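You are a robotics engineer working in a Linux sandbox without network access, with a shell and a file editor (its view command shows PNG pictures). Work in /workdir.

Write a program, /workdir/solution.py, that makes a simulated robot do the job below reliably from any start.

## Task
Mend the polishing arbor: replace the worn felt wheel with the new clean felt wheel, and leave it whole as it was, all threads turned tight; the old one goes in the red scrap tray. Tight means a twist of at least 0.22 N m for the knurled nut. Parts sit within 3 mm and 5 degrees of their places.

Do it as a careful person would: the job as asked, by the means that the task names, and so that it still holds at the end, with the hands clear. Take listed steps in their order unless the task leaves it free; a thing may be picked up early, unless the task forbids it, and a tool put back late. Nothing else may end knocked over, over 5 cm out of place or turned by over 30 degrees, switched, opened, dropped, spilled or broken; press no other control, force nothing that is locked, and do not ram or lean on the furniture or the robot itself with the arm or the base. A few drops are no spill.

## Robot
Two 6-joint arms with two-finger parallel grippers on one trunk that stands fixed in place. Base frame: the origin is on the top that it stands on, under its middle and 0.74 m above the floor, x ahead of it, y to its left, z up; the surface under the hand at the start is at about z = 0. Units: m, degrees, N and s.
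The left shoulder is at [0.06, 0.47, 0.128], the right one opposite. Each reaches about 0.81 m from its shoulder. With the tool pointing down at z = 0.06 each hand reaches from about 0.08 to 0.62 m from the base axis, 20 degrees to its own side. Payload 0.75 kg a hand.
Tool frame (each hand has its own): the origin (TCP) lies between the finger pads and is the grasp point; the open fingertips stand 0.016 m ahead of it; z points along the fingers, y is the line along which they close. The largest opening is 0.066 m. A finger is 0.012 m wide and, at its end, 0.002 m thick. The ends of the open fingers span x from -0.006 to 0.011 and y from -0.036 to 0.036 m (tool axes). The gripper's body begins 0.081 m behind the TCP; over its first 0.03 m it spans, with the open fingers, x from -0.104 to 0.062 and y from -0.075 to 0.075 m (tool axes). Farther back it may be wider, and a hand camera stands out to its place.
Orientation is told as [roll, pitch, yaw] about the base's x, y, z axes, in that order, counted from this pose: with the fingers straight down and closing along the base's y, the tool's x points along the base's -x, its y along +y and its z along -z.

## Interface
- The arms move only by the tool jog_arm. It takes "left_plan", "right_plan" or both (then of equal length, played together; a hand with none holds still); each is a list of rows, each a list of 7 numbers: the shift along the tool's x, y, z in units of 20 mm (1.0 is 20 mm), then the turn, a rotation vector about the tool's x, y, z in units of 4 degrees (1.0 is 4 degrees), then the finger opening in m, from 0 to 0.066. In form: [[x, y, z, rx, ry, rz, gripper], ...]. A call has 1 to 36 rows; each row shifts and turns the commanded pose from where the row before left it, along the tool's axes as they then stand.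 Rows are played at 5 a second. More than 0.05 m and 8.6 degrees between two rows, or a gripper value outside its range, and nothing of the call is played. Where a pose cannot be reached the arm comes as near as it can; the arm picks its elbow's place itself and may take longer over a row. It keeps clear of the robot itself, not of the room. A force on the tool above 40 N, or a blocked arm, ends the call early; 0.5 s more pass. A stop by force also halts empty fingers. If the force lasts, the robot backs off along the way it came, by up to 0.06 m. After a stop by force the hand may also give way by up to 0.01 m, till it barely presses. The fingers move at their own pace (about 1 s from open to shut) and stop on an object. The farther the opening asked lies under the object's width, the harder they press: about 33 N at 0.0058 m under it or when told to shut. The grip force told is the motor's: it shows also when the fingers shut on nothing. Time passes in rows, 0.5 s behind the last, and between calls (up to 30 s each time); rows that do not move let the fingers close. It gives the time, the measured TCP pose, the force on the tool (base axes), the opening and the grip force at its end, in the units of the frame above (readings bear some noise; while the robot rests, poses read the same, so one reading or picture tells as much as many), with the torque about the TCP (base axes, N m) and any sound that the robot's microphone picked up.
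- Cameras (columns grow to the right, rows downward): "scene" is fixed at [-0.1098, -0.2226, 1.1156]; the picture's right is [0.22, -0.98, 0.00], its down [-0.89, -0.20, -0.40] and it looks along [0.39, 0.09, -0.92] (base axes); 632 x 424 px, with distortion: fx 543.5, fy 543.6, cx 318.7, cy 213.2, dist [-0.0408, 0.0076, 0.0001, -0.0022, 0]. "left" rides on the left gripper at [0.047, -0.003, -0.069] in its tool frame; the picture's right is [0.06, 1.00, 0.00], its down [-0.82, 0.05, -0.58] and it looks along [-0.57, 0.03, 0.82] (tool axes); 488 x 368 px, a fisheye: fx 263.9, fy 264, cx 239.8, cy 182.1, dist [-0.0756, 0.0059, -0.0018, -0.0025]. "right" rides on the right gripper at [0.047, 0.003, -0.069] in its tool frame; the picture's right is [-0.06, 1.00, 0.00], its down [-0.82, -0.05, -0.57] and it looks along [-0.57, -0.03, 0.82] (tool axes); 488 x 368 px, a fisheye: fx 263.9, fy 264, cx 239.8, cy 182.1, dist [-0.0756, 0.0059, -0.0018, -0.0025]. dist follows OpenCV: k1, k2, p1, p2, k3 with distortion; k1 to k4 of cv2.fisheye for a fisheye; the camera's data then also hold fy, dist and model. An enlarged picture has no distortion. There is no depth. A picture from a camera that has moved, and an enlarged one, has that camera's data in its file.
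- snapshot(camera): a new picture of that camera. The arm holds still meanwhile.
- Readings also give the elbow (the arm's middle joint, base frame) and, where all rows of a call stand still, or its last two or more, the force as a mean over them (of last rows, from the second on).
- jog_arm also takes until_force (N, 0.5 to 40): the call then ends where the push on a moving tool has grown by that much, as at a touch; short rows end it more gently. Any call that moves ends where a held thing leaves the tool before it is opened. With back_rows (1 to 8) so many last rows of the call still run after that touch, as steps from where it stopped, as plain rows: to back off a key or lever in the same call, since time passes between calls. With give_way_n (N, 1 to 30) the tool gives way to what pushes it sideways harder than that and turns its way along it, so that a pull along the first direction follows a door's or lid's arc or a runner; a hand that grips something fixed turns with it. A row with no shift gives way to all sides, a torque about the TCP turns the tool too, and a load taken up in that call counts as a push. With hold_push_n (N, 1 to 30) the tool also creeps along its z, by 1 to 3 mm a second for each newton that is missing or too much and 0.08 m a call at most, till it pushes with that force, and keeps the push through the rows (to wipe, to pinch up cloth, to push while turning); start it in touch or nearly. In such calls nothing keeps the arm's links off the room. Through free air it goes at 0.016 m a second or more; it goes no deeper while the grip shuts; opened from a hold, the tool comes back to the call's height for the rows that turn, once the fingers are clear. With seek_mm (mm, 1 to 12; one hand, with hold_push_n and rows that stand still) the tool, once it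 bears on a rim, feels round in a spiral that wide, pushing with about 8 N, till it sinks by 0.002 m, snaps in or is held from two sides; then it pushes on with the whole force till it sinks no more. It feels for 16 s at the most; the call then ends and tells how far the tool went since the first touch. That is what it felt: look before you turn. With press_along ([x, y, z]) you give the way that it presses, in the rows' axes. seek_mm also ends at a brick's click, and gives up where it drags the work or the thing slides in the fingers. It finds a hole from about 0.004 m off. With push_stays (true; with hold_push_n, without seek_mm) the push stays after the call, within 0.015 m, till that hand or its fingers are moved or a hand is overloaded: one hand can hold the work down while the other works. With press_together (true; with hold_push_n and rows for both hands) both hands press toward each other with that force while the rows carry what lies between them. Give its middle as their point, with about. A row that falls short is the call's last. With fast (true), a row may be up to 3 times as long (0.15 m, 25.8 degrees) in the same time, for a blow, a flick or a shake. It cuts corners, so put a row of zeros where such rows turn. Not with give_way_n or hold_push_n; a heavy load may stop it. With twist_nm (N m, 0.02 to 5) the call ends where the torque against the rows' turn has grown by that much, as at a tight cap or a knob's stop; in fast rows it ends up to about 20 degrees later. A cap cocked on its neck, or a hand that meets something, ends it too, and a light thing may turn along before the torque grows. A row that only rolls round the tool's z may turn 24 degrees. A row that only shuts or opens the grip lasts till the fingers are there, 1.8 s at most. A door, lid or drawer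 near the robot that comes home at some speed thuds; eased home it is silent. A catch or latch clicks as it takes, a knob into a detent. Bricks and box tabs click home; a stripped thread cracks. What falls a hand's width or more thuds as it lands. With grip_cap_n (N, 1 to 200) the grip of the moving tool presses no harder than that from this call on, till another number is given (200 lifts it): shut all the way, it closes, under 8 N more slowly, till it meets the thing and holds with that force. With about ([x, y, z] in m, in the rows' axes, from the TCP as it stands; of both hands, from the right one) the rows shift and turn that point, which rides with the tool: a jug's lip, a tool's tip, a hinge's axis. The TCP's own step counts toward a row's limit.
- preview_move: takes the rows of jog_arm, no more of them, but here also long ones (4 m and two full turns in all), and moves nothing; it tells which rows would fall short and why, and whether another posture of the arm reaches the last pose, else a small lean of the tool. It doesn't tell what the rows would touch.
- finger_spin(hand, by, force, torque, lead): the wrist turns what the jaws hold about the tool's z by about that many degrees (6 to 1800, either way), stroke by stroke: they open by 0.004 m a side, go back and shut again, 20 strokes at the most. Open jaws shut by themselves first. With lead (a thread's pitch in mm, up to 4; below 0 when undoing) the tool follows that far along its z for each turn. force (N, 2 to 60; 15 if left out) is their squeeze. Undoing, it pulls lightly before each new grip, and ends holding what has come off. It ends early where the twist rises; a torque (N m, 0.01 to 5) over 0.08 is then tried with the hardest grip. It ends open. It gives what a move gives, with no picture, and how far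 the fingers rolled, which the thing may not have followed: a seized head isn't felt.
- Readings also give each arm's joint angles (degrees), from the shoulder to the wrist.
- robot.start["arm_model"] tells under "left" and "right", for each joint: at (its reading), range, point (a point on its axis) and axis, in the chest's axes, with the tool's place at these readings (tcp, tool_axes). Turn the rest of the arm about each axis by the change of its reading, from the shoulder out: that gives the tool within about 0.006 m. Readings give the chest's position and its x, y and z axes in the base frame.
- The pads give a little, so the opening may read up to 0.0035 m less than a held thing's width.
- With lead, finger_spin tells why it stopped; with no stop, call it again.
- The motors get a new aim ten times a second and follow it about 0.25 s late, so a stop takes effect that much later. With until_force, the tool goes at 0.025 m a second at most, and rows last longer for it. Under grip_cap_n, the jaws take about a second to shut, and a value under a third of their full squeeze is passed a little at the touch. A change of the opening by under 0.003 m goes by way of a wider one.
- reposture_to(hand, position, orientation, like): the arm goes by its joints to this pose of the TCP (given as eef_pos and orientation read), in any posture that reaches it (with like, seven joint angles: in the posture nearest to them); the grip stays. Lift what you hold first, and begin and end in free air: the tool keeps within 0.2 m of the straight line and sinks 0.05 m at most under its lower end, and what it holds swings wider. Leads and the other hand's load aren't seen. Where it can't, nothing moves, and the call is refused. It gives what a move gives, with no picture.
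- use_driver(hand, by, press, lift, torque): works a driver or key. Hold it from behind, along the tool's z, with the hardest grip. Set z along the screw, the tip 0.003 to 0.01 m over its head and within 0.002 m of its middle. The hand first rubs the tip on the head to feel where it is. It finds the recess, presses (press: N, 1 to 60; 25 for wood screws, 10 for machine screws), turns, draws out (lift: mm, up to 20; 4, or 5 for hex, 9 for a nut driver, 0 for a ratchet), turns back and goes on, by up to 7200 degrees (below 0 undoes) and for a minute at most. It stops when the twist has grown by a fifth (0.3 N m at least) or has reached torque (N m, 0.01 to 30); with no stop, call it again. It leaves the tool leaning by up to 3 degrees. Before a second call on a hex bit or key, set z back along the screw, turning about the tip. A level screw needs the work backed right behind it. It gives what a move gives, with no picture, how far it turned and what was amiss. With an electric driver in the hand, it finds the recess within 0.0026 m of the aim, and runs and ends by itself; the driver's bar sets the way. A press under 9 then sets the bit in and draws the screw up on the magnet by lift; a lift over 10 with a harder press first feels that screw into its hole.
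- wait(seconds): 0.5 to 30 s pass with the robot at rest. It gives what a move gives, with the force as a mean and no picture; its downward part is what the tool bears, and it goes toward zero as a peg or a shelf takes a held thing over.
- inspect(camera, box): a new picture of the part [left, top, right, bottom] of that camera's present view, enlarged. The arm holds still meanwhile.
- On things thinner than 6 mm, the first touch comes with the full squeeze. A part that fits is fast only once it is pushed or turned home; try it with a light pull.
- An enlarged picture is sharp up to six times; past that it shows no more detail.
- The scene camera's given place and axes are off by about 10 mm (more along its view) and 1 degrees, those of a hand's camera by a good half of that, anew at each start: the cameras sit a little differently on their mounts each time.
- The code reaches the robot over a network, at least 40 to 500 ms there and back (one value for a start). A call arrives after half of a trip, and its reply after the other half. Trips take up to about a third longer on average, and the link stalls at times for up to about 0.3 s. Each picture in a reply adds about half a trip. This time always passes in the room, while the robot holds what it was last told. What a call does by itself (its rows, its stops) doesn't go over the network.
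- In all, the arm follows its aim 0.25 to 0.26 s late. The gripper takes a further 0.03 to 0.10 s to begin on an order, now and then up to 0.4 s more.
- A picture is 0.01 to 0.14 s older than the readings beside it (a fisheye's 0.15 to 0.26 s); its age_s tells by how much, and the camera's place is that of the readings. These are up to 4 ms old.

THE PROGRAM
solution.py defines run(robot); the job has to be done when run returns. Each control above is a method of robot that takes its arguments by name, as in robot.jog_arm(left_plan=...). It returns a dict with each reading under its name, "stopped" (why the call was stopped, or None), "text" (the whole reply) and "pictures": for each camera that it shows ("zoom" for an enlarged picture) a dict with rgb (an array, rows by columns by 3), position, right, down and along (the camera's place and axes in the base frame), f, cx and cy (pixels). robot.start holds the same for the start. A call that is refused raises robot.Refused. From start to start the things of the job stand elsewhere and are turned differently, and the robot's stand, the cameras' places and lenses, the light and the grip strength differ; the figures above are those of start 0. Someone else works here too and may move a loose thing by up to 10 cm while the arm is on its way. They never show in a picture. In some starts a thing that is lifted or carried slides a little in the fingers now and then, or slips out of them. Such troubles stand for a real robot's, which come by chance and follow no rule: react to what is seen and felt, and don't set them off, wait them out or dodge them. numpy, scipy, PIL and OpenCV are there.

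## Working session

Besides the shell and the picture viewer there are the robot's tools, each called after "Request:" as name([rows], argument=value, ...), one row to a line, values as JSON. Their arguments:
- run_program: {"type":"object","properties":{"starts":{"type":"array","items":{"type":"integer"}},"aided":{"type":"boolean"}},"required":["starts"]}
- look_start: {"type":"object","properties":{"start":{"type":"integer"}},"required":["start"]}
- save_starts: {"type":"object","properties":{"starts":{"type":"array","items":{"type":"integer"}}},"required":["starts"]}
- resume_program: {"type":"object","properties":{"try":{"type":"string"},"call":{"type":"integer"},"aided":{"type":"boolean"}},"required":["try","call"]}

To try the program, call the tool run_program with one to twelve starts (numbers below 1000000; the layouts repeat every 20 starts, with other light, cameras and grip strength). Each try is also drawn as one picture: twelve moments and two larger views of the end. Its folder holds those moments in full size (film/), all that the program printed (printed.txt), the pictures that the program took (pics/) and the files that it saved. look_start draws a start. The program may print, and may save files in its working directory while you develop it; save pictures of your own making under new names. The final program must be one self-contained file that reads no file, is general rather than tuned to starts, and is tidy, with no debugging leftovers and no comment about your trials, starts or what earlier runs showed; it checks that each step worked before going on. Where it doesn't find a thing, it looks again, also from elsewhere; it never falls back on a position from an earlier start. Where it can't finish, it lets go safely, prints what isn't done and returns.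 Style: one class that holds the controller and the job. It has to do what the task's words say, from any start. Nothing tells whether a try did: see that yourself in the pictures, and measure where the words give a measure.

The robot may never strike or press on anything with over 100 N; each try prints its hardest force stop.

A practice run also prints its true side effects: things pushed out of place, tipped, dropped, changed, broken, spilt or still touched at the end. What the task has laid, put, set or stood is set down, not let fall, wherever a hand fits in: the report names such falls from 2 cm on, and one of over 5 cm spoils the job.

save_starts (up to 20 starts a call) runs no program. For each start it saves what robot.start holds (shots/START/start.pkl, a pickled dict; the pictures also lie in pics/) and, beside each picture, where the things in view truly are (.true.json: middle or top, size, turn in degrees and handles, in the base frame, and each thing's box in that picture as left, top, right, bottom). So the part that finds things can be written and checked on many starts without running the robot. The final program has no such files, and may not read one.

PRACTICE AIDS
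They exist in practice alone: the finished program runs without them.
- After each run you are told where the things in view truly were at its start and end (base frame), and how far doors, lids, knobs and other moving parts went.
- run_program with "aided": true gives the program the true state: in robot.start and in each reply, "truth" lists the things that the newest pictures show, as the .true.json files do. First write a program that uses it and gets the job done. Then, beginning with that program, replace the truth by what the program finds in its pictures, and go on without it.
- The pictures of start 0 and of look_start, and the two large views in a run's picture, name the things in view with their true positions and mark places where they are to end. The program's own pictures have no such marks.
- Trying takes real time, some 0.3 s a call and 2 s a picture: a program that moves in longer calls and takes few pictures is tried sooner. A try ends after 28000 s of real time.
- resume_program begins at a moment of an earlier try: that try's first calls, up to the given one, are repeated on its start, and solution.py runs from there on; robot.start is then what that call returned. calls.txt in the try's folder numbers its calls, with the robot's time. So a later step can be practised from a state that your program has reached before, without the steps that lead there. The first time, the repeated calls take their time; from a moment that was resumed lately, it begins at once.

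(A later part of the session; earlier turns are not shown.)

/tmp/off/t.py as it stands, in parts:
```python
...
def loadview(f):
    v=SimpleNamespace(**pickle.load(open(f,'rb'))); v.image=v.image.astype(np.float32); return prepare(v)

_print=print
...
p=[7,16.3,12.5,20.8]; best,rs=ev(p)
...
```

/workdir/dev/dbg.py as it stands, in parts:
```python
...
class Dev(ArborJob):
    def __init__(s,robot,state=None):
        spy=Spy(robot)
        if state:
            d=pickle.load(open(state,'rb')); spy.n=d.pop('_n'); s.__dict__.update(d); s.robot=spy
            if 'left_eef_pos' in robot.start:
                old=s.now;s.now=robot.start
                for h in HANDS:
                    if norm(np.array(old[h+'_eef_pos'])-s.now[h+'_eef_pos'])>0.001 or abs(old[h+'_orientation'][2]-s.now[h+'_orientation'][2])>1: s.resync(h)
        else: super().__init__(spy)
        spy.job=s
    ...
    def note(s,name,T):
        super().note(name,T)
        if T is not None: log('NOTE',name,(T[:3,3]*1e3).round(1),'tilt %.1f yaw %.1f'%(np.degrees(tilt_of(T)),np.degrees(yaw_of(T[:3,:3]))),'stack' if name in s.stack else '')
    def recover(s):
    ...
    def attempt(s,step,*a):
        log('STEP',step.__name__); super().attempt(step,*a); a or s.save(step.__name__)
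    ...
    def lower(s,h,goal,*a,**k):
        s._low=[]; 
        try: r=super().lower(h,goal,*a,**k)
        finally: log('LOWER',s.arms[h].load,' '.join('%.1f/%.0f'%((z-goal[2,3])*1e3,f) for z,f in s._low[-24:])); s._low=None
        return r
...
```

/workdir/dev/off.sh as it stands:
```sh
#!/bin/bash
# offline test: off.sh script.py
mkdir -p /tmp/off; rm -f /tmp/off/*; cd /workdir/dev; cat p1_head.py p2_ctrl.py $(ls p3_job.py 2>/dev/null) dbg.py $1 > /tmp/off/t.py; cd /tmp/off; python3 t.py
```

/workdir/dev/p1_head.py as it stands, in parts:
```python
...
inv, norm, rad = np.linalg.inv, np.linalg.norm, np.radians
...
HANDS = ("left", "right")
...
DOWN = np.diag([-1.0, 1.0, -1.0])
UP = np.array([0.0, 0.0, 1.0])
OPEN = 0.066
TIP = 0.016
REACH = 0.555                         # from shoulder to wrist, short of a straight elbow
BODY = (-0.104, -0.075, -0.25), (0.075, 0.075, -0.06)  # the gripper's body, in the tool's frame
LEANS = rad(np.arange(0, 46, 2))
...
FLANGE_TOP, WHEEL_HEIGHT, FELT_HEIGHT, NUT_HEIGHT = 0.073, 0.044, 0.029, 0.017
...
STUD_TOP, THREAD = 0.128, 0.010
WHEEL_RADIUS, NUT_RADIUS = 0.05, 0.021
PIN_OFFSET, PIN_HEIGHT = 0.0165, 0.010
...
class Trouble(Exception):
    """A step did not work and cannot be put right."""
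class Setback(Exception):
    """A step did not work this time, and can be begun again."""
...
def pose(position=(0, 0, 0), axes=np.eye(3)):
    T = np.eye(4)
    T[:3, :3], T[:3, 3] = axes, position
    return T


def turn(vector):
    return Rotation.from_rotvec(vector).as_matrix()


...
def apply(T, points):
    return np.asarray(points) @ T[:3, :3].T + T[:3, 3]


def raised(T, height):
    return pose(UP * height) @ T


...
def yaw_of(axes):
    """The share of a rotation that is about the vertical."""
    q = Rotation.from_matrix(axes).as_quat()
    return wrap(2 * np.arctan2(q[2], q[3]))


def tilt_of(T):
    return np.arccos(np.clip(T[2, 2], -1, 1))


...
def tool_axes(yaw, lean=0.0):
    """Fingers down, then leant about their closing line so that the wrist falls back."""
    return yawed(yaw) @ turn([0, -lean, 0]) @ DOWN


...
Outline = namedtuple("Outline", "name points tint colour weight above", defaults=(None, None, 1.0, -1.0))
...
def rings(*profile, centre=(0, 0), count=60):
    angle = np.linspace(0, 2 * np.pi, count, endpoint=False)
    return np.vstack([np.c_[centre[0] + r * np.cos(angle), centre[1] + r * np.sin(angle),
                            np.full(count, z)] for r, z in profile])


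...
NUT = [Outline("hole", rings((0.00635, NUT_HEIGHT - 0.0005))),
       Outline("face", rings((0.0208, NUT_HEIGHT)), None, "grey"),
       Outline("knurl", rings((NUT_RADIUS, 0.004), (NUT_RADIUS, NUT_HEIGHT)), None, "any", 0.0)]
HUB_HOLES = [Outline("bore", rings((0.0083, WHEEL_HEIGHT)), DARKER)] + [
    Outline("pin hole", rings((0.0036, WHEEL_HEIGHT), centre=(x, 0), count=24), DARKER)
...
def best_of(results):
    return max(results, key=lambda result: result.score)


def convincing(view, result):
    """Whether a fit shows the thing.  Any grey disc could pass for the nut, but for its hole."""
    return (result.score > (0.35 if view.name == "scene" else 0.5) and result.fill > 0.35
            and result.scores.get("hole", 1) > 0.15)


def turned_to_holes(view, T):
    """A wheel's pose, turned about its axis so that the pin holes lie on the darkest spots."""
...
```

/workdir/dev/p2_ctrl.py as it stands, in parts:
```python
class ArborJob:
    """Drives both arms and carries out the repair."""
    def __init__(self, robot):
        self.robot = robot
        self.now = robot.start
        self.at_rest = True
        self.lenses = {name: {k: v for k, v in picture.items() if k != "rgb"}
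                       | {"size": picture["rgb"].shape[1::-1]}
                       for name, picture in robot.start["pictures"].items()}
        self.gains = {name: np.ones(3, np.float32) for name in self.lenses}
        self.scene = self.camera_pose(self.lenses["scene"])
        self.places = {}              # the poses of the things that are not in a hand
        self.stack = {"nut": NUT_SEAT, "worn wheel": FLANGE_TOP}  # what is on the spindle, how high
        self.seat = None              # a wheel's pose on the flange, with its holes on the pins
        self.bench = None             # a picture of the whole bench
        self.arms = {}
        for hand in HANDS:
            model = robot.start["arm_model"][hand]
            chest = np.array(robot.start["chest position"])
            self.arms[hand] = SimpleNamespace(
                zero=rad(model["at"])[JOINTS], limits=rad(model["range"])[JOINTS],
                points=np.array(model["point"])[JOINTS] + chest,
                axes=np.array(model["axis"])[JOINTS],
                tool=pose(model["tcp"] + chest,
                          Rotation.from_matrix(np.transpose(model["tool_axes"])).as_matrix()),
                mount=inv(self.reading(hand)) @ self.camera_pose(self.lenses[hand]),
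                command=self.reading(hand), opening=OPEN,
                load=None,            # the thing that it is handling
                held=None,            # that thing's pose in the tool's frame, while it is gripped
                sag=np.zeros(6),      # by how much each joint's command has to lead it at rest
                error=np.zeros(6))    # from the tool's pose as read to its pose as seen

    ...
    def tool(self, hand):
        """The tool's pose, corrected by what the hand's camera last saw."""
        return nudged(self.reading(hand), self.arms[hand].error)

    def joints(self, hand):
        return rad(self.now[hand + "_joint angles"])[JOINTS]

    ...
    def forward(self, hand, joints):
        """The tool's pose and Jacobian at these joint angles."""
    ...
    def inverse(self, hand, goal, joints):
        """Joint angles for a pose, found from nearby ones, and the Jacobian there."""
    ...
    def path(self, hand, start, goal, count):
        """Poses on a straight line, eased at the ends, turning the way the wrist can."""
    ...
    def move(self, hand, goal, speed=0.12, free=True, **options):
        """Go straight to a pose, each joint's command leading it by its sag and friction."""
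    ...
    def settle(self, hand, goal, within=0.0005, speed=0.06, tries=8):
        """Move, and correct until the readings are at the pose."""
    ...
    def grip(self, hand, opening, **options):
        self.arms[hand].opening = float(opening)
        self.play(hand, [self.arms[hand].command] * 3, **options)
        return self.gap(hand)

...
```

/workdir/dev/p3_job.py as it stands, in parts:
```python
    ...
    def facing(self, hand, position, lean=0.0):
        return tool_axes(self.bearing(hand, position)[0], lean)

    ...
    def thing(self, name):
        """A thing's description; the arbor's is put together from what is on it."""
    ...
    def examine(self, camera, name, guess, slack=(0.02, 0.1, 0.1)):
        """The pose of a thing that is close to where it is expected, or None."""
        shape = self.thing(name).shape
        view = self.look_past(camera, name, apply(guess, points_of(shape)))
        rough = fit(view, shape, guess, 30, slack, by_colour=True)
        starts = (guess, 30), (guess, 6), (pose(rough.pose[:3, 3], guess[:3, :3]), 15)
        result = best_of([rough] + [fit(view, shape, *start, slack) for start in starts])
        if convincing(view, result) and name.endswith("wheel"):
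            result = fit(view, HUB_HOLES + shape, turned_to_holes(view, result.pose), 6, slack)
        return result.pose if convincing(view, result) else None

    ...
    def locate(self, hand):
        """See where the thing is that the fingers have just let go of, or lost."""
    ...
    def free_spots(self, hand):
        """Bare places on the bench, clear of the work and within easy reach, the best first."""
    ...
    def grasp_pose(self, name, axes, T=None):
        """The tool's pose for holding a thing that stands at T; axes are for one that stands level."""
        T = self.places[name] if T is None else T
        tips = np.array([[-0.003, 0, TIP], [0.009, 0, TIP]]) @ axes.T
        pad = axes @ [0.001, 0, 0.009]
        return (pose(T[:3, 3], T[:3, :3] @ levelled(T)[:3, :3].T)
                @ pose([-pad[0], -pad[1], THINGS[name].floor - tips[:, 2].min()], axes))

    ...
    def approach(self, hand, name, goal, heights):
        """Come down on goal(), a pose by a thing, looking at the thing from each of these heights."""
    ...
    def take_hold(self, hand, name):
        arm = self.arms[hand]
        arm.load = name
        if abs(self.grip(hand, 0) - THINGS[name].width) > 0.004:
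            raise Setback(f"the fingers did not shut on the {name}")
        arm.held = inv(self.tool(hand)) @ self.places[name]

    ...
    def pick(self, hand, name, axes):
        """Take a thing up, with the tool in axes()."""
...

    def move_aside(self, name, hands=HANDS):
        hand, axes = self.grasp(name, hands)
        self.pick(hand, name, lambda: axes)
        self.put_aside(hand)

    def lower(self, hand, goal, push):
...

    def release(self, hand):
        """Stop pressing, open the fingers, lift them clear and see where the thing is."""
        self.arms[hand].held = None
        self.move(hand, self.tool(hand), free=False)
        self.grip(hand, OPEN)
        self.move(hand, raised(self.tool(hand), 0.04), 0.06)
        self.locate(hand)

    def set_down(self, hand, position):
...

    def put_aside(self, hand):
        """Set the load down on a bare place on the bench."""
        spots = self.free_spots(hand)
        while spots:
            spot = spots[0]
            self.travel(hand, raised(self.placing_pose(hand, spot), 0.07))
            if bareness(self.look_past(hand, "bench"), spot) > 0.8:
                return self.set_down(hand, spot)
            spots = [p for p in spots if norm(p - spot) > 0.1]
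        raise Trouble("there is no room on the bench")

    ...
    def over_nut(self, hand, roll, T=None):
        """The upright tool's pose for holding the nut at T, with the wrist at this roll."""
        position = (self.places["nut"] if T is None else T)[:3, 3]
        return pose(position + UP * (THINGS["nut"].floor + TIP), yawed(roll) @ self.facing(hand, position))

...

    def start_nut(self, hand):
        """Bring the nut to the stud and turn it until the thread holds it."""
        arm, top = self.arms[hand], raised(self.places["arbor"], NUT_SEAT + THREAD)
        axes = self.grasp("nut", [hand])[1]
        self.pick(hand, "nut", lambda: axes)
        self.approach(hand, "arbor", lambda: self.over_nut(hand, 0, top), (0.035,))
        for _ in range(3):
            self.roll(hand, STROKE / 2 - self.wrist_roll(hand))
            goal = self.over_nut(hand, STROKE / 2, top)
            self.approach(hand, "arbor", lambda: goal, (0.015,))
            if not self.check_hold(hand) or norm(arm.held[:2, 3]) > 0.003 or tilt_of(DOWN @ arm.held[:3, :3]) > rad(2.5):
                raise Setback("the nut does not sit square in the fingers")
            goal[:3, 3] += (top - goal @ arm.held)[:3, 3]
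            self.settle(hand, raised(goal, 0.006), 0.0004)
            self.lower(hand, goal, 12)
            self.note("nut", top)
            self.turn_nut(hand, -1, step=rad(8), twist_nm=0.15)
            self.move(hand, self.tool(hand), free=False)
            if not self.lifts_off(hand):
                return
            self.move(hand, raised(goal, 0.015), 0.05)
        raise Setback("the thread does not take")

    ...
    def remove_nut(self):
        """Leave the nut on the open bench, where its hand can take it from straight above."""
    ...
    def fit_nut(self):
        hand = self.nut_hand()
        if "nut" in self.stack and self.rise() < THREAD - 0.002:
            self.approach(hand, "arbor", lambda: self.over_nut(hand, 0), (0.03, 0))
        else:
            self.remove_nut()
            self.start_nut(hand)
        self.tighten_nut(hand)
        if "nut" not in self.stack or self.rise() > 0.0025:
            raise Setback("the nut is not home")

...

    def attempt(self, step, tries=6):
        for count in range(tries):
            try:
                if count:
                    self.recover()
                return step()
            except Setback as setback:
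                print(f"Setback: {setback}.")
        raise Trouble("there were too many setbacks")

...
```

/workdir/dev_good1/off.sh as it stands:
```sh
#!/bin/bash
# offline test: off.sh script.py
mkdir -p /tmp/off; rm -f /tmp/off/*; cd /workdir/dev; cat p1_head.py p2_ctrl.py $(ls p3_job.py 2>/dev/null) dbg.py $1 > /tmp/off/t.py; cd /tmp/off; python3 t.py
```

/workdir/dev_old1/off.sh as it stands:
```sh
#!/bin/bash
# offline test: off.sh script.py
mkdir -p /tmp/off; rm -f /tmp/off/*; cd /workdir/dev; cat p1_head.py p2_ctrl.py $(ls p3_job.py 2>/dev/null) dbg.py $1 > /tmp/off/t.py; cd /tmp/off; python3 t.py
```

View /workdir/pics/v.png

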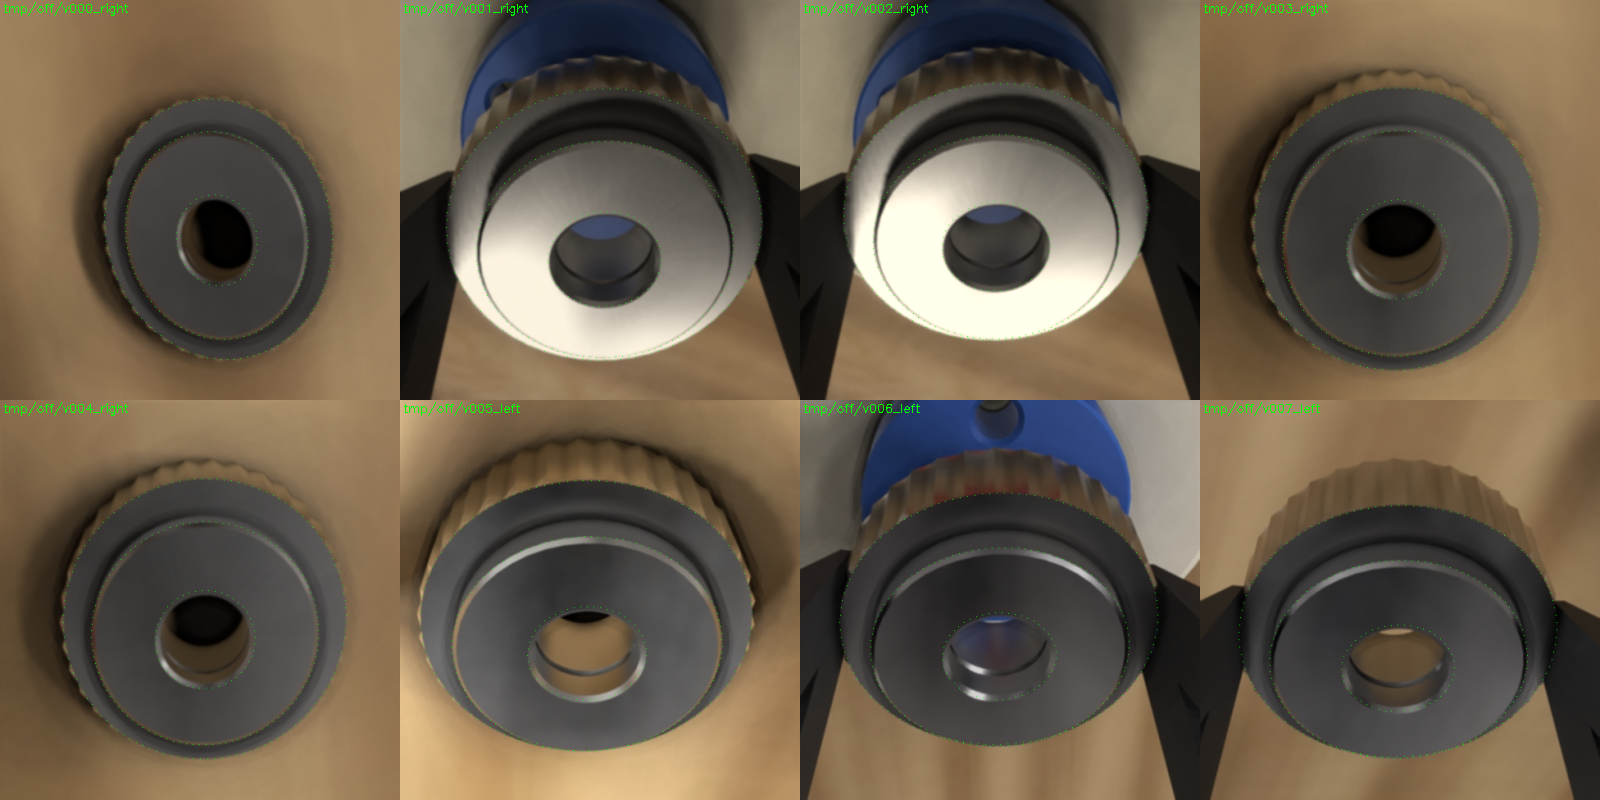

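```bash
cd /workdir/dev; python3 - <<'E'
s=open('p1_head.py').read()
s=s.replace('''HUB_HOLES = [''','''UPTURNED_NUT = [Outline("hole", rings((0.0066, NUT_HEIGHT - 0.0007))),
                Outline("boss", rings((0.0163, NUT_HEIGHT))),
                Outline("face", rings((0.0208, 0.0125), (0.0163, NUT_HEIGHT - 0.0005)), None, "grey")]
HUB_HOLES = [''')
s=s.replace('''def convincing(view, result):''','''def register(view, shape, guess, slack):
    """The best fit from several beginnings: by colour and by edges, with a long reach and a short."""
    rough = fit(view, shape, guess, 30, slack, by_colour=True)
    starts = (guess, 30), (guess, 6), (pose(rough.pose[:3, 3], guess[:3, :3]), 15)
    return best_of([rough] + [fit(view, shape, *start, slack) for start in starts])


def convincing(view, result):''')
open('p1_head.py','w').write(s)
E
cat > t38.py <<'E'
from multiprocessing import Pool
fit=_fit
flips=[(d,n,g) for d,n,T,g in pickle.load(open('/workdir/dev/flipcases.pkl','rb'))]
ups=[(c[0],c[1],c[2]) for c in pickle.load(open('/workdir/dev/nutcases.pkl','rb')) if c[4]>0.6][::4]
def work(c):
    d,n,g=c; v=loadview(f'{d}/v{n:03d}.pkl'); sl=(.02,.1,.1)
    a=register(v,NUT,g,sl); b=register(v,UPTURNED_NUT,g,sl)
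    return a.score,b.score,b.scores['boss'],b.scores['hole'],b.fill,convincing(v,a),convincing(v,b)
if __name__=='__main__':
    with Pool(2) as p:
        for name,cs in (('flipped',flips),('upright',ups)):
            R=np.array(p.map(work,cs),float); _print(name,len(R),'conv',R[:,5:].mean(0))
            for i,k in enumerate(('upright score','upturned score','boss','hole','fill')): _print('  ',k,np.percentile(R[:,i],[0,3,10,50,90,100]).round(2))
            if name=='flipped':
                for c,r in zip(cs,R):
                    if not r[6] or r[2]<.45: _print(c[0][-3:],c[1],r.round(2))
E
OMP_NUM_THREADS=1 ./off.sh t38.py
```

```text
flipped 120 conv [1.   0.95]
   upright score [0.56 0.62 0.65 0.7  0.74 0.76]
   upturned score [0.34 0.54 0.66 0.72 0.77 0.84]
   boss [0.24 0.57 0.69 0.8  0.87 0.9 ]
   hole [0.07 0.2  0.22 0.36 0.47 0.67]
   fill [0.81 0.86 0.89 0.9  0.98 0.99]
130 568 [0.63 0.45 0.36 0.31 0.83 1.   0.  ]
128 421 [0.67 0.43 0.56 0.49 0.97 1.   0.  ]
128 509 [0.72 0.36 0.38 0.07 0.92 1.   0.  ]
125 160 [0.68 0.68 0.9  0.15 0.91 1.   0.  ]
125 183 [0.62 0.64 0.86 0.13 0.92 1.   0.  ]
125 733 [0.71 0.34 0.24 0.2  0.86 1.   0.  ]
upright 152 conv [1. 0.]
   upright score [0.54 0.73 0.76 0.81 0.85 0.9 ]
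   upturned score [0.24 0.28 0.32 0.39 0.44 0.47]
   boss [0.   0.   0.   0.01 0.13 0.35]
   hole [0.04 0.05 0.08 0.12 0.22 0.76]
   fill [0.86 0.89 0.9  0.99 1.   1.  ]
```

```bash
cd /workdir/dev; python3 - <<'E'
s=open('p1_head.py').read()
s=s.replace('''UPTURNED_NUT = [Outline("hole", rings((0.0066, NUT_HEIGHT - 0.0007))),
                Outline("boss", rings((0.0163, NUT_HEIGHT))),
                Outline("face", rings((0.0208, 0.0125), (0.0163, NUT_HEIGHT - 0.0005)), None, "grey")]''',
'''UPTURNED_NUT = [Outline("boss", rings((0.0163, NUT_HEIGHT))),
                Outline("face", rings((0.0208, KNURL), (0.0163, NUT_HEIGHT - 0.0005)), None, "grey")]''')
s=s.replace('''WHEEL_RADIUS, NUT_RADIUS = 0.05, 0.021''','''WHEEL_RADIUS, NUT_RADIUS, KNURL = 0.05, 0.021, 0.0125''')
s=s.replace('''    """Whether a fit shows the thing.  Any grey disc could pass for the nut, but for its hole."""
    return (result.score > (0.35 if view.name == "scene" else 0.5) and result.fill > 0.35
            and result.scores.get("hole", 1) > 0.15)''','''    """Whether a fit shows the thing.  The nut is known by its hole or, upturned, by its boss."""
    return (result.score > (0.35 if view.name == "scene" else 0.5) and result.fill > 0.35
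            and result.scores.get("hole", 1) > 0.15 and result.scores.get("boss", 1) > 0.45)''')
s=s.replace('''TIP = 0.016
''','''TIP = 0.016
PAD = np.array([0.001, 0, 0.009])     # the middle of the grip, in the tool's frame
''')
open('p1_head.py','w').write(s)

s=open('p2_ctrl.py').read()
s=s.replace('''        self.bench = None ''','''        self.upturned = False         # whether the nut last showed its underside
        self.bench = None ''')
open('p2_ctrl.py','w').write(s)

s=open('p3_job.py').read()
old=s[s.index("        rough = fit(view, shape, guess, 30, slack, by_colour=True)"):s.index("        return result.pose if convincing(view, result) else None")]
s=s.replace(old,'''        result = register(view, shape, guess, slack)
        if name.endswith("wheel") and convincing(view, result):
            result = fit(view, HUB_HOLES + shape, turned_to_holes(view, result.pose), 6, slack)
        if name == "nut" and camera in HANDS:
            other = best_of(register(view, UPTURNED_NUT, T, slack)
                            for T in (guess, result.pose @ pose(UP * (NUT_HEIGHT - KNURL))))
            if convincing(view, other):
                self.upturned, result = True, other
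            elif convincing(view, result):
                self.upturned = False
''')
s=s.replace("        pad = axes @ [0.001, 0, 0.009]\n","        pad = axes @ PAD\n")
s=s.replace('''    def move_aside(self, name, hands=HANDS):
        hand, axes = self.grasp(name, hands)
        self.pick(hand, name, lambda: axes)
        self.put_aside(hand)
''','''    def move_aside(self, name, hands=HANDS, spots=None):
        hand, axes = self.grasp(name, hands)
        self.pick(hand, name, lambda: axes)
        self.put_aside(hand, spots)
''')
s=s.replace('''    def put_aside(self, hand):
        """Set the load down on a bare place on the bench."""
        spots = self.free_spots(hand)
''','''    def put_aside(self, hand, spots=None):
        """Set the load down on a bare place on the bench."""
        spots = spots or self.free_spots(hand)
''')
s=s.replace('''    def release(self, hand):
        """Stop pressing, open the fingers, lift them clear and see where the thing is."""
        self.arms[hand].held = None
        self.move(hand, self.tool(hand), free=False)
        self.grip(hand, OPEN)
        self.move(hand, raised(self.tool(hand), 0.04), 0.06)
        self.locate(hand)
''','''    def release(self, hand, axes=None):
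        """Stop pressing, open the fingers, lift them clear, turn to these axes and look at the thing."""
        self.arms[hand].held = None
        self.move(hand, self.tool(hand), free=False)
        self.grip(hand, OPEN)
        self.move(hand, raised(self.tool(hand), 0.04), 0.06)
        if axes is not None:
            self.move(hand, pose(self.tool(hand)[:3, 3], axes))
        self.locate(hand)
''')
s=s.replace('''    def start_nut(self, hand):''','''    def turn_over(self, hand):
        """Right the upturned nut by way of its rim: take it, lean the hand over, and stand it down."""
        def grasp():
            T = self.places["nut"]
            if tilt_of(T) < rad(45):
                return self.grasp_pose("nut", tool_axes(np.pi, rad(-36)))
            axes = tool_axes(np.arctan2(-T[1, 2], -T[0, 2]))
            return pose(apply(T, UP * KNURL / 2) - axes @ PAD, axes)

        # The leaning hand needs the open bench between the shoulder and the middle.
        arm = self.arms[hand]
        spot = arm.points[1] * [0, 0.45, 0]
        for _ in range(5):
            if norm(self.places["nut"][:3, 3] - spot) > 0.04 and tilt_of(self.places["nut"]) < rad(45):
                self.move_aside("nut", [hand], [spot])
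            self.approach(hand, "nut", grasp, (0.05, 0.02, 0))
            if self.upturned:
                start = grasp()
                upright = tool_axes(yaw_of(start[:3, :3] @ DOWN))
                end = pose([*start[:2, 3], 0.027], upright @ turn([0, rad(-50), 0]))
                self.settle(hand, start)
                self.take_hold(hand, "nut")
                self.move(hand, raised(start, 0.025), 0.035, free=False)
                self.move(hand, raised(end, 0.018))
                self.lower(hand, end, 7)
                self.note("nut", self.tool(hand) @ arm.held)
                self.release(hand, upright)
            if not self.upturned:
                return
        raise Trouble("the nut cannot be turned over")

    def start_nut(self, hand):''')
s=s.replace('''        self.pick(hand, "nut", lambda: axes)
        self.approach(hand, "arbor", lambda: self.over_nut(hand, 0, top), (0.035,))
''','''        self.pick(hand, "nut", lambda: axes)
        if self.upturned:
            raise Setback("the nut is upside down")
        self.approach(hand, "arbor", lambda: self.over_nut(hand, 0, top), (0.035,))
''')
s=s.replace('''            self.remove_nut()
            self.start_nut(hand)
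''','''            if self.upturned and "nut" not in self.stack:
                self.turn_over(hand)
            self.remove_nut()
            self.start_nut(hand)
''')
s=s.replace("def attempt(self, step, tries=6)","def attempt(self, step, tries=10)")
open('p3_job.py','w').write(s)
s=open('dbg.py').read()
s=s.replace("s.__dict__.update(d); s.robot=spy","s.upturned=False; s.__dict__.update(d); s.robot=spy")
s=s.replace("'stack' if name in s.stack else '')","'stack' if name in s.stack else '','UPTURNED' if name=='nut' and s.upturned else '')")
open('dbg.py','w').write(s)
E
cat > t39.py <<'E'
ax=tool_axes(np.pi); _print(np.allclose(ax@turn([0,rad(-50),0]),tool_axes(np.pi,rad(50)))); _print(tool_axes(np.pi,rad(50)))
d=pickle.load(open('/workdir/runs/025_start130/state_mount_clean_wheel.pkl','rb')); _print(d['_n'])
s=ArborJob.__new__(ArborJob); s.__dict__.update(d)
for hand in HANDS:
    spot=s.arms[hand].points[1]*[0,.45,0]+[0,0,.025]
    q=s.joints(hand)
    T0=pose(spot+[0,0,.15],s.facing(hand,spot)); q=s.inverse(hand,s.forward(hand,q)[0],q)[0]
    for T in s.path(hand,s.forward(hand,q)[0],T0,10): q=s.inverse(hand,T,q)[0]
    for lean in (0,-36,0,50):
        T1=pose(spot,tool_axes(np.pi,rad(lean)))
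        for T in s.path(hand,T0,T1,10): q=s.inverse(hand,T,q)[0]
        T0=T1; _print(hand,lean,np.degrees(q).round())
E
./off.sh t39.py; grep -h "== saved" ../runs/025_start1{25,28,30}/log.txt | tr '\n' ';'
```

```text
True
[[ 0.6428 -0.     -0.766 ]
 [-0.     -1.      0.    ]
 [-0.766   0.     -0.6428]]
227
left 0 [103.  -2. 136.  -0.  47. -77.]
left -36 [124.  11. 128. -32.  67. -36.]
left 0 [103.  -2. 136.  -0.  47. -77.]
left 50 [  70.   12.  137.   52.   65. -148.]
right 0 [103.  -2. 136.  -0.  47. -77.]
right -36 [124.  11. 128. -32.  67. -36.]
right 0 [103.  -2. 136.  -0.  47. -77.]
right 50 [  70.   12.  137.   52.   65. -148.]
== saved survey at call 17;== saved recover96 at call 96;== saved recover155 at call 155;== saved recover178 at call 178;== saved remove_nut at call 220;== saved scrap_worn_wheel at call 266;== saved mount_clean_wheel at call 336;== saved recover357 at call 357;== saved recover454 at call 454;== saved recover527 at call 527;== saved recover638 at call 638;== saved recover733 at call 733;== saved recover841 at call 841;== saved survey at call 15;== saved remove_nut at call 114;== saved scrap_worn_wheel at call 158;== saved recover184 at call 184;== saved mount_clean_wheel at call 265;== saved recover285 at call 285;== saved recover306 at call 306;== saved recover344 at call 344;== saved recover460 at call 460;== saved recover509 at call 509;== saved recover626 at call 626;== saved survey at call 15;== saved recover98 at call 98;== saved remove_nut at call 105;== saved scrap_worn_wheel at call 145;== saved mount_clean_wheel at call 227;== saved recover248 at call 248;== saved recover345 at call 345;== saved recover389 at call 389;== saved recover425 at call 425;== saved recover525 at call 525;== saved recover562 at call 562;
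```

```bash
cd /workdir && wc -l dev/*.py && cat dev/p1_head.py
```

```text
    73 dev/ba.py
    25 dev/col.py
    91 dev/dbg.py
    17 dev/e1.py
     2 dev/e10.py
    11 dev/e11.py
     7 dev/e12.py
    16 dev/e2.py
    24 dev/e3.py
    26 dev/e4.py
    39 dev/e5.py
    16 dev/e6.py
    24 dev/e7.py
    38 dev/e8.py
    10 dev/e9.py
    55 dev/he.py
    35 dev/lib0.py
   375 dev/p1_head.py
   224 dev/p2_ctrl.py
   588 dev/p3_job.py
     8 dev/t1.py
    42 dev/t2.py
     9 dev/t20.py
    12 dev/t21.py
     6 dev/t30.py
    31 dev/t31.py
    31 dev/t32.py
    33 dev/t33.py
    19 dev/t34.py
     6 dev/t35.py
    24 dev/t36.py
    18 dev/t37.py
    16 dev/t38.py
    12 dev/t39.py
    40 dev/vis0.py
  2003 total
"""Replace the felt wheel of a polishing arbor.

The arms' readings are only a rough guide, so every fine move is steered by fitting the
parts' outlines to a hand camera's picture.  Lengths are in metres, angles in radians.
"""
from collections import namedtuple
from types import SimpleNamespace

import cv2
import numpy as np
from scipy.spatial.transform import Rotation

inv, norm, rad = np.linalg.inv, np.linalg.norm, np.radians

# The robot
HANDS = ("left", "right")
OTHER = dict(zip(HANDS, HANDS[::-1]))
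JOINTS = [0, 1, 3, 4, 5, 6]
DOWN = np.diag([-1.0, 1.0, -1.0])
UP = np.array([0.0, 0.0, 1.0])
OPEN = 0.066
TIP = 0.016
PAD = np.array([0.001, 0, 0.009])     # the middle of the grip, in the tool's frame
REACH = 0.555                         # from shoulder to wrist, short of a straight elbow
BODY = (-0.104, -0.075, -0.25), (0.075, 0.075, -0.06)  # the gripper's body, in the tool's frame
LEANS = rad(np.arange(0, 46, 2))
SWINGS = rad(sorted(range(-60, 61, 10), key=abs))
CLEAR = 0.19                          # the TCP's height on the way from place to place
LOOKOUTS = [("left", (0.2, 0.12, 0.28)), ("right", (0.2, -0.12, 0.28)),
            ("left", (0.2, 0.3, 0.28)), ("right", (0.2, -0.3, 0.28))]
# A finger's outline as the hand camera sees it; y counts from the finger's inner face.
FINGER = np.array([[13.9, 13.2, -10], [8.8, 1.5, 16], [8.8, -0.1, 16],
                   [-1.2, -0.1, 16], [-10.7, 2.5, -10]]) / 1000

# The parts
FLANGE_TOP, WHEEL_HEIGHT, FELT_HEIGHT, NUT_HEIGHT = 0.073, 0.044, 0.029, 0.017
NUT_SEAT = FLANGE_TOP + WHEEL_HEIGHT
STUD_TOP, THREAD = 0.128, 0.010
WHEEL_RADIUS, NUT_RADIUS, KNURL = 0.05, 0.021, 0.0125
PIN_OFFSET, PIN_HEIGHT = 0.0165, 0.010
STROKE = rad(288)                     # one turn of the wrist
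LEAD = 0.00175 * STROKE / (2 * np.pi)  # and how far it moves the nut
TIGHT = 0.34                          # N m, well over the 0.22 that is asked for
WOOD = np.array([140.0, 113.0, 81.0])  # the bench, by which pictures are colour-balanced


class Trouble(Exception):
    """A step did not work and cannot be put right."""


class Setback(Exception):
    """A step did not work this time, and can be begun again."""


# ---------------------------------------------------------------- poses

def pose(position=(0, 0, 0), axes=np.eye(3)):
    T = np.eye(4)
    T[:3, :3], T[:3, 3] = axes, position
    return T


def turn(vector):
    return Rotation.from_rotvec(vector).as_matrix()


def turn_vector(axes):
    return Rotation.from_matrix(axes).as_rotvec()


def yawed(angle):
    return turn(UP * angle)


def apply(T, points):
    return np.asarray(points) @ T[:3, :3].T + T[:3, 3]


def raised(T, height):
    return pose(UP * height) @ T


def difference(A, B):
    """The shift and turn, in base axes, that take pose B to pose A."""
    return np.r_[A[:3, 3] - B[:3, 3], turn_vector(A[:3, :3] @ B[:3, :3].T)]


def nudged(T, change):
    return pose(T[:3, 3] + change[:3], turn(change[3:]) @ T[:3, :3])


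def wrap(angle, period=2 * np.pi):
    return (angle + period / 2) % period - period / 2


def yaw_of(axes):
    """The share of a rotation that is about the vertical."""
    q = Rotation.from_matrix(axes).as_quat()
    return wrap(2 * np.arctan2(q[2], q[3]))


def tilt_of(T):
    return np.arccos(np.clip(T[2, 2], -1, 1))


def levelled(T):
    return pose(T[:3, 3], yawed(yaw_of(T[:3, :3])))


def tool_axes(yaw, lean=0.0):
    """Fingers down, then leant about their closing line so that the wrist falls back."""
    return yawed(yaw) @ turn([0, -lean, 0]) @ DOWN


# ---------------------------------------------------------------- shapes

# A convex outline.  tint: how the colour changes from outside to inside (None: anyhow).
# An outline with a colour is a solid body, and hides those listed after it.
# Only its points above a given height are fitted.
Outline = namedtuple("Outline", "name points tint colour weight above", defaults=(None, None, 1.0, -1.0))
DARKER, BRIGHTER, BLUER = (-0.6, -0.6, -0.6), (0, 0, 1), (-1, 0, 1)


def rings(*profile, centre=(0, 0), count=60):
    angle = np.linspace(0, 2 * np.pi, count, endpoint=False)
    return np.vstack([np.c_[centre[0] + r * np.cos(angle), centre[1] + r * np.sin(angle),
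                            np.full(count, z)] for r, z in profile])


def slab(x, y, corner, *heights):
    return np.array([[sx * a, sy * b, z] for z in heights for sx in (1, -1) for sy in (1, -1)
                     for a, b in ((x, y - corner), (x - corner, y))])


def placed(shape, T):
    return [part._replace(points=apply(T, part.points)) for part in shape]


def points_of(shape):
    return np.vstack([part.points for part in shape])


NUT = [Outline("hole", rings((0.00635, NUT_HEIGHT - 0.0005))),
       Outline("face", rings((0.0208, NUT_HEIGHT)), None, "grey"),
       Outline("knurl", rings((NUT_RADIUS, 0.004), (NUT_RADIUS, NUT_HEIGHT)), None, "any", 0.0)]
UPTURNED_NUT = [Outline("boss", rings((0.0163, NUT_HEIGHT))),
                Outline("face", rings((0.0208, KNURL), (0.0163, NUT_HEIGHT - 0.0005)), None, "grey")]
HUB_HOLES = [Outline("bore", rings((0.0083, WHEEL_HEIGHT)), DARKER)] + [
    Outline("pin hole", rings((0.0036, WHEEL_HEIGHT), centre=(x, 0), count=24), DARKER)
    for x in (PIN_OFFSET, -PIN_OFFSET)]
HUB = Outline("hub", rings((0.0239, FELT_HEIGHT), (0.0239, WHEEL_HEIGHT)), BLUER, "blue")
FELT = Outline("felt", rings((0.0466, 0), (WHEEL_RADIUS, 0.0034), (WHEEL_RADIUS, 0.0256),
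                             (0.0466, FELT_HEIGHT)), None, "dark")
WORN_WHEEL = [HUB, FELT]
CLEAN_WHEEL = [HUB, FELT._replace(tint=BRIGHTER, colour="pale")]
PLATE = [Outline("screw", rings((0.0057, 0.012), (0.0057, 0.016), centre=(x, y), count=24),
                 (0, -1, -1)) for x in (0.043, -0.043) for y in (0.058, -0.058)] + [
    Outline("plate", np.vstack([slab(0.0599, 0.0748, 0.012, 0, 0.011),
                                slab(0.0589, 0.0738, 0.012, 0.012)]), (-1, 1, 0), "teal", 1.0, 0.008)]
STUD = Outline("stud", rings((0.0057, NUT_SEAT), (0.0057, STUD_TOP - 0.0007), (0.005, STUD_TOP)),
               DARKER, "any")
SPINDLE = [STUD, Outline("shaft", rings((0.008, FLANGE_TOP), (0.008, 0.115)), None, "any", 0.0),
           Outline("flange", rings((0.0301, FLANGE_TOP)), None, "grey"),
           Outline("housing", rings((0.034, 0.012), (0.034, 0.042), (0.03, FLANGE_TOP)), None, "any", 0.0)]
TRAY = [Outline("tray", slab(0.085, 0.08, 0.005, 0.002, 0.03), (1, -1, -1), "red")]

# marker: the part whose colour gives the thing away; floor: the height that the fingertips
# come down to; width: the gap between the fingers that hold it; perches: heights at which
# it can rest on the spindle.
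Thing = namedtuple("Thing", "shape marker floor width perches", defaults=(None, None, ()))
WHEEL = "hub", FELT_HEIGHT + 0.003, 0.0465, (FLANGE_TOP, FLANGE_TOP + 0.02, NUT_SEAT)
THINGS = {"nut": Thing(NUT, "face", 0.004, 0.0405, (NUT_SEAT + THREAD, NUT_SEAT)),
          "worn wheel": Thing(WORN_WHEEL, *WHEEL),
          "clean wheel": Thing(CLEAN_WHEEL, *WHEEL),
          "tray": Thing(TRAY, "tray")}


# ---------------------------------------------------------------- pictures

def project(view, points):
    p = apply(inv(view.camera), points)
    return p[:, :2] / np.maximum(p[:, 2:], 0.005) * view.f + view.centre


def on_plane(view, pixel, height):
    ray = view.camera[:3, :3] @ np.r_[(np.asarray(pixel[:2]) - view.centre) / view.f, 1]
    return view.camera[:3, 3] + ray * (height - view.camera[2, 3]) / min(ray[2], -1e-3)


def cover(view, bodies, margin=0):
    """The mask of the pixels that these convex bodies cover."""
    mask = np.zeros(view.image.shape[:2], np.uint8)
    for points in bodies:
        hull = cv2.convexHull(np.clip(project(view, points), -9999, 9999).round().astype(np.int32))
        cv2.fillConvexPoly(mask, hull, 1)
        if margin:
            cv2.polylines(mask, [hull], True, 1, 2 * margin)
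    return mask > 0


def colours(image):
    """Masks of the colours that tell the things apart."""
    r, g, b = cv2.GaussianBlur(image, (0, 0), 0.7).transpose(2, 0, 1)
    total = r + g + b + 30
    red = (r - np.maximum(g, b)) / total > 0.25
    wood = ((r - b) / total > 0.1) & ((r - g) / total > 0.03) & (total > 130) & ~red
    plain = (abs(r - b) / total < 0.09) & (abs(r - g) / total < 0.04)
    return dict(red=red, wood=wood, blue=(b - np.maximum(r, g)) / total > 0.12,
                teal=((g - r) / total > 0.05) & ((b - g) / total < 0.06),
                pale=plain & (b > 85), dark=plain & (b <= 85), grey=plain, any=total > 0)


def prepare(view):
    """Add a picture's colour masks to it, sharp and softened."""
    view.colours = colours(view.image)
    view.patches = {name: cv2.GaussianBlur(mask * np.float32(60), (0, 0), 2)
                    for name, mask in view.colours.items()}
    view.patches["pale"] = view.patches["dark"] = view.patches["grey"]  # shadows are no edges
    return view


def blobs(mask, least=12):
    """The column, row and area of a mask's patches, the largest first."""
    _, _, stats, middles = cv2.connectedComponentsWithStats(mask.astype(np.uint8))
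    area = stats[1:, cv2.CC_STAT_AREA]
    return [np.r_[middles[i + 1], area[i]] for i in np.argsort(-area)[:12] if area[i] >= least]


def bareness(view, spot):
    """The share of the bench around a spot that shows bare wood."""
    pixels = project(view, rings((0.02, 0), (0.04, 0), (0.06, 0), centre=spot, count=24))
    column, row = pixels[((pixels >= 0) & (pixels < view.image.shape[1::-1])).all(axis=1)].astype(int).T
    seen = ~view.hidden[row, column]
    return view.colours["wood"][row, column][seen].sum() / max(seen.sum(), 12)


def trace(view, part, T):
    """Evenly spread points on a part's outline, with its outward normals in the picture."""
    pixels = project(view, apply(T, part.points))
    if part.name == "finger":
        a, b = np.arange(len(pixels) - 1), np.arange(1, len(pixels))
    else:
        a = cv2.convexHull(pixels.astype(np.float32), returnPoints=False)[:, 0]
        b = np.roll(a, -1)
    along = pixels[b] - pixels[a]
    length = norm(along, axis=1) + 1e-9
    ends = np.r_[0, np.cumsum(length)]
    count = int(np.clip(ends[-1] / 4, 16, 240))
    s = (np.arange(count) + 0.5) * ends[-1] / count
    k = np.searchsorted(ends, s) - 1
    share = ((s - ends[k]) / length[k])[:, None]
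    return (part.points[a[k]] * (1 - share) + part.points[b[k]] * share,
            along[k, ::-1] * [1, -1] / length[k, None], ends[-1])


def find_edges(image, pixels, normals, tint, reach):
    """How far along each normal the best edge lies, and how strong it is."""
    s = np.arange(-reach - 1, reach + 1.01, 0.5)
    grid = (pixels[:, None] + normals[:, None] * s[None, :, None]).astype(np.float32)
    values = np.atleast_3d(cv2.remap(image, grid[..., 0], grid[..., 1], cv2.INTER_LINEAR,
                                     borderMode=cv2.BORDER_REPLICATE))
    step = values[:, :-2] - values[:, 2:]
    step = norm(step, axis=2) if tint is None else step @ np.array(tint, float)
    s = s[1:-1]
    k = np.argmax((step * np.exp(-0.5 * (s / reach) ** 2))[:, 1:-1], axis=1) + 1
    before, peak, after = (step[np.arange(len(k)), k + i] for i in (-1, 0, 1))
    fine = np.clip((before - after) / np.minimum(before - 2 * peak + after, -1e-6), -2, 2) / 4
    return s[k] + fine, np.where((peak >= before) & (peak >= after), peak, 0)


def match(view, shape, T, reach, rough):
    """Pair a shape's visible outline points with edges: if rough, those of colour patches."""
    hidden, size = view.hidden.copy(), np.array(view.image.shape[1::-1])
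    found = []
    for part in shape:
        if part.colour not in (None, "any") if rough else part.weight:
            points, normals, length = trace(view, part, T)
            pixels = project(view, apply(T, points))
            column, row = np.clip(pixels, 0, size - 1).astype(int).T
            seen = ((pixels > 3) & (pixels < size - 4)).all(axis=1) & ~hidden[row, column]
            seen &= points[:, 2] > part.above
            image, tint = (view.patches[part.colour], [1]) if rough else (view.image, part.tint)
            offset, strength = find_edges(image, pixels, normals, tint, min(reach, max(2, length / 8)))
            found.append([x[seen] for x in (
                points, normals, pixels + normals * offset[:, None],
                (part.weight or 0.3) * (strength > 3), np.full(len(seen), part.name))])
        if part.colour:
            hidden |= cover(view, [apply(T, part.points)], 2)
    return [np.concatenate(x) for x in zip(*found)]


def regions(view, shape, T):
    """The pixels in which each solid part of a shape shows."""
    hidden, masks = view.hidden.copy(), {}
    for part in shape:
        if part.colour:
            masks[part.name] = cover(view, [apply(T, part.points)]) & ~hidden
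            hidden |= masks[part.name]
    return masks


def fit(view, shape, guess, reach, slack, by_colour=False):
    """Fit a shape's outlines to a picture, starting from a guess at its pose.

    slack is how far the guess may be off in place, tilt and yaw.  The result holds the pose,
    score (the share of the visible outline that lies on edges), scores (the same for each
    part) and fill (the least share of any part that has the right colour).
    """
    middle = pose(UP * points_of(shape)[:, 2].max())
    prior = 1 / np.array([slack[0]] * 3 + [slack[1]] * 2 + [slack[2]]) ** 2
    T = guess
    for reach in [r for r in (reach, reach, 0.7 * reach, 0.5 * reach) if r > 6] + [6, 5, 4, 3, 2.5]:
        points, normals, edges, weights, names = match(view, shape, T, reach, by_colour and reach > 6)
        scale = reach / (3 if reach > 6 else 5)
        for _ in range(4):
            world = apply(T, points)
            p = apply(inv(view.camera), world)
            miss = ((project(view, world) - edges) * normals).sum(axis=1)
            slope = np.c_[normals, -(normals * p[:, :2]).sum(axis=1) / p[:, 2]]
            slope = slope * view.f / p[:, 2:] @ view.camera[:3, :3].T
            J = np.c_[slope, np.cross(world - (T @ middle)[:3, 3], slope)]
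            w = weights / (scale ** 2 + miss ** 2)
            change = np.linalg.solve(
                J.T @ (J * w[:, None]) + np.diag(prior),
                J.T @ (w * miss) + prior * difference(T @ middle, guess @ middle))
            T = nudged(T @ middle, -change) @ inv(middle)
    good = (abs(miss) < np.maximum(1, 0.0002 * view.f / p[:, 2])) & (weights > 0)
    masks = regions(view, shape, T)
    fills = [view.colours[part.colour][masks[part.name]].mean()
             for part in shape if part.colour and masks[part.name].sum() > 12]
    return SimpleNamespace(
        pose=T, score=good.sum() / max(len(good), 30), fill=min(fills, default=0),
        scores={part.name: good[names == part.name].sum() / max(sum(names == part.name), 15)
                for part in shape})


def best_of(results):
    return max(results, key=lambda result: result.score)


def register(view, shape, guess, slack):
    """The best fit from several beginnings: by colour and by edges, with a long reach and a short."""
    rough = fit(view, shape, guess, 30, slack, by_colour=True)
    starts = (guess, 30), (guess, 6), (pose(rough.pose[:3, 3], guess[:3, :3]), 15)
    return best_of([rough] + [fit(view, shape, *start, slack) for start in starts])


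def convincing(view, result):
    """Whether a fit shows the thing.  The nut is known by its hole or, upturned, by its boss."""
    return (result.score > (0.35 if view.name == "scene" else 0.5) and result.fill > 0.35
            and result.scores.get("hole", 1) > 0.15 and result.scores.get("boss", 1) > 0.45)


def turned_to_holes(view, T):
    """A wheel's pose, turned about its axis so that the pin holes lie on the darkest spots."""
    def brightness(T):
        pixels = project(view, apply(T, points_of(HUB_HOLES[1:]) * 0.7 + 0.3 * np.repeat(
            [part.points.mean(axis=0) for part in HUB_HOLES[1:]], 24, axis=0)))
        return cv2.remap(view.image[..., 2], *pixels.T[:, None].astype(np.float32), cv2.INTER_LINEAR).mean()
    return min((T @ pose(axes=yawed(angle)) for angle in rad(np.arange(-90, 90, 2))), key=brightness)


def candidates(view, shape, guess, marker):
    """The guess, slid over the bench so that the marker part covers each patch of its colour."""
    part = next(part for part in shape if part.name == marker)
    top = part.points[part.points[:, 2] == part.points[:, 2].max()].mean(axis=0)
    height = apply(guess, top)[2]
    for blob in blobs(view.colours[part.colour] & ~view.hidden):
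        T = pose(on_plane(view, blob, height) - apply(guess, top)) @ guess
        rows, columns = np.nonzero(regions(view, shape, T)[marker])
        if 0.35 < blob[2] / (len(rows) + 1) < 2.5:
            yield pose(on_plane(view, blob, height)
                       - on_plane(view, (columns.mean(), rows.mean()), height)) @ T
```

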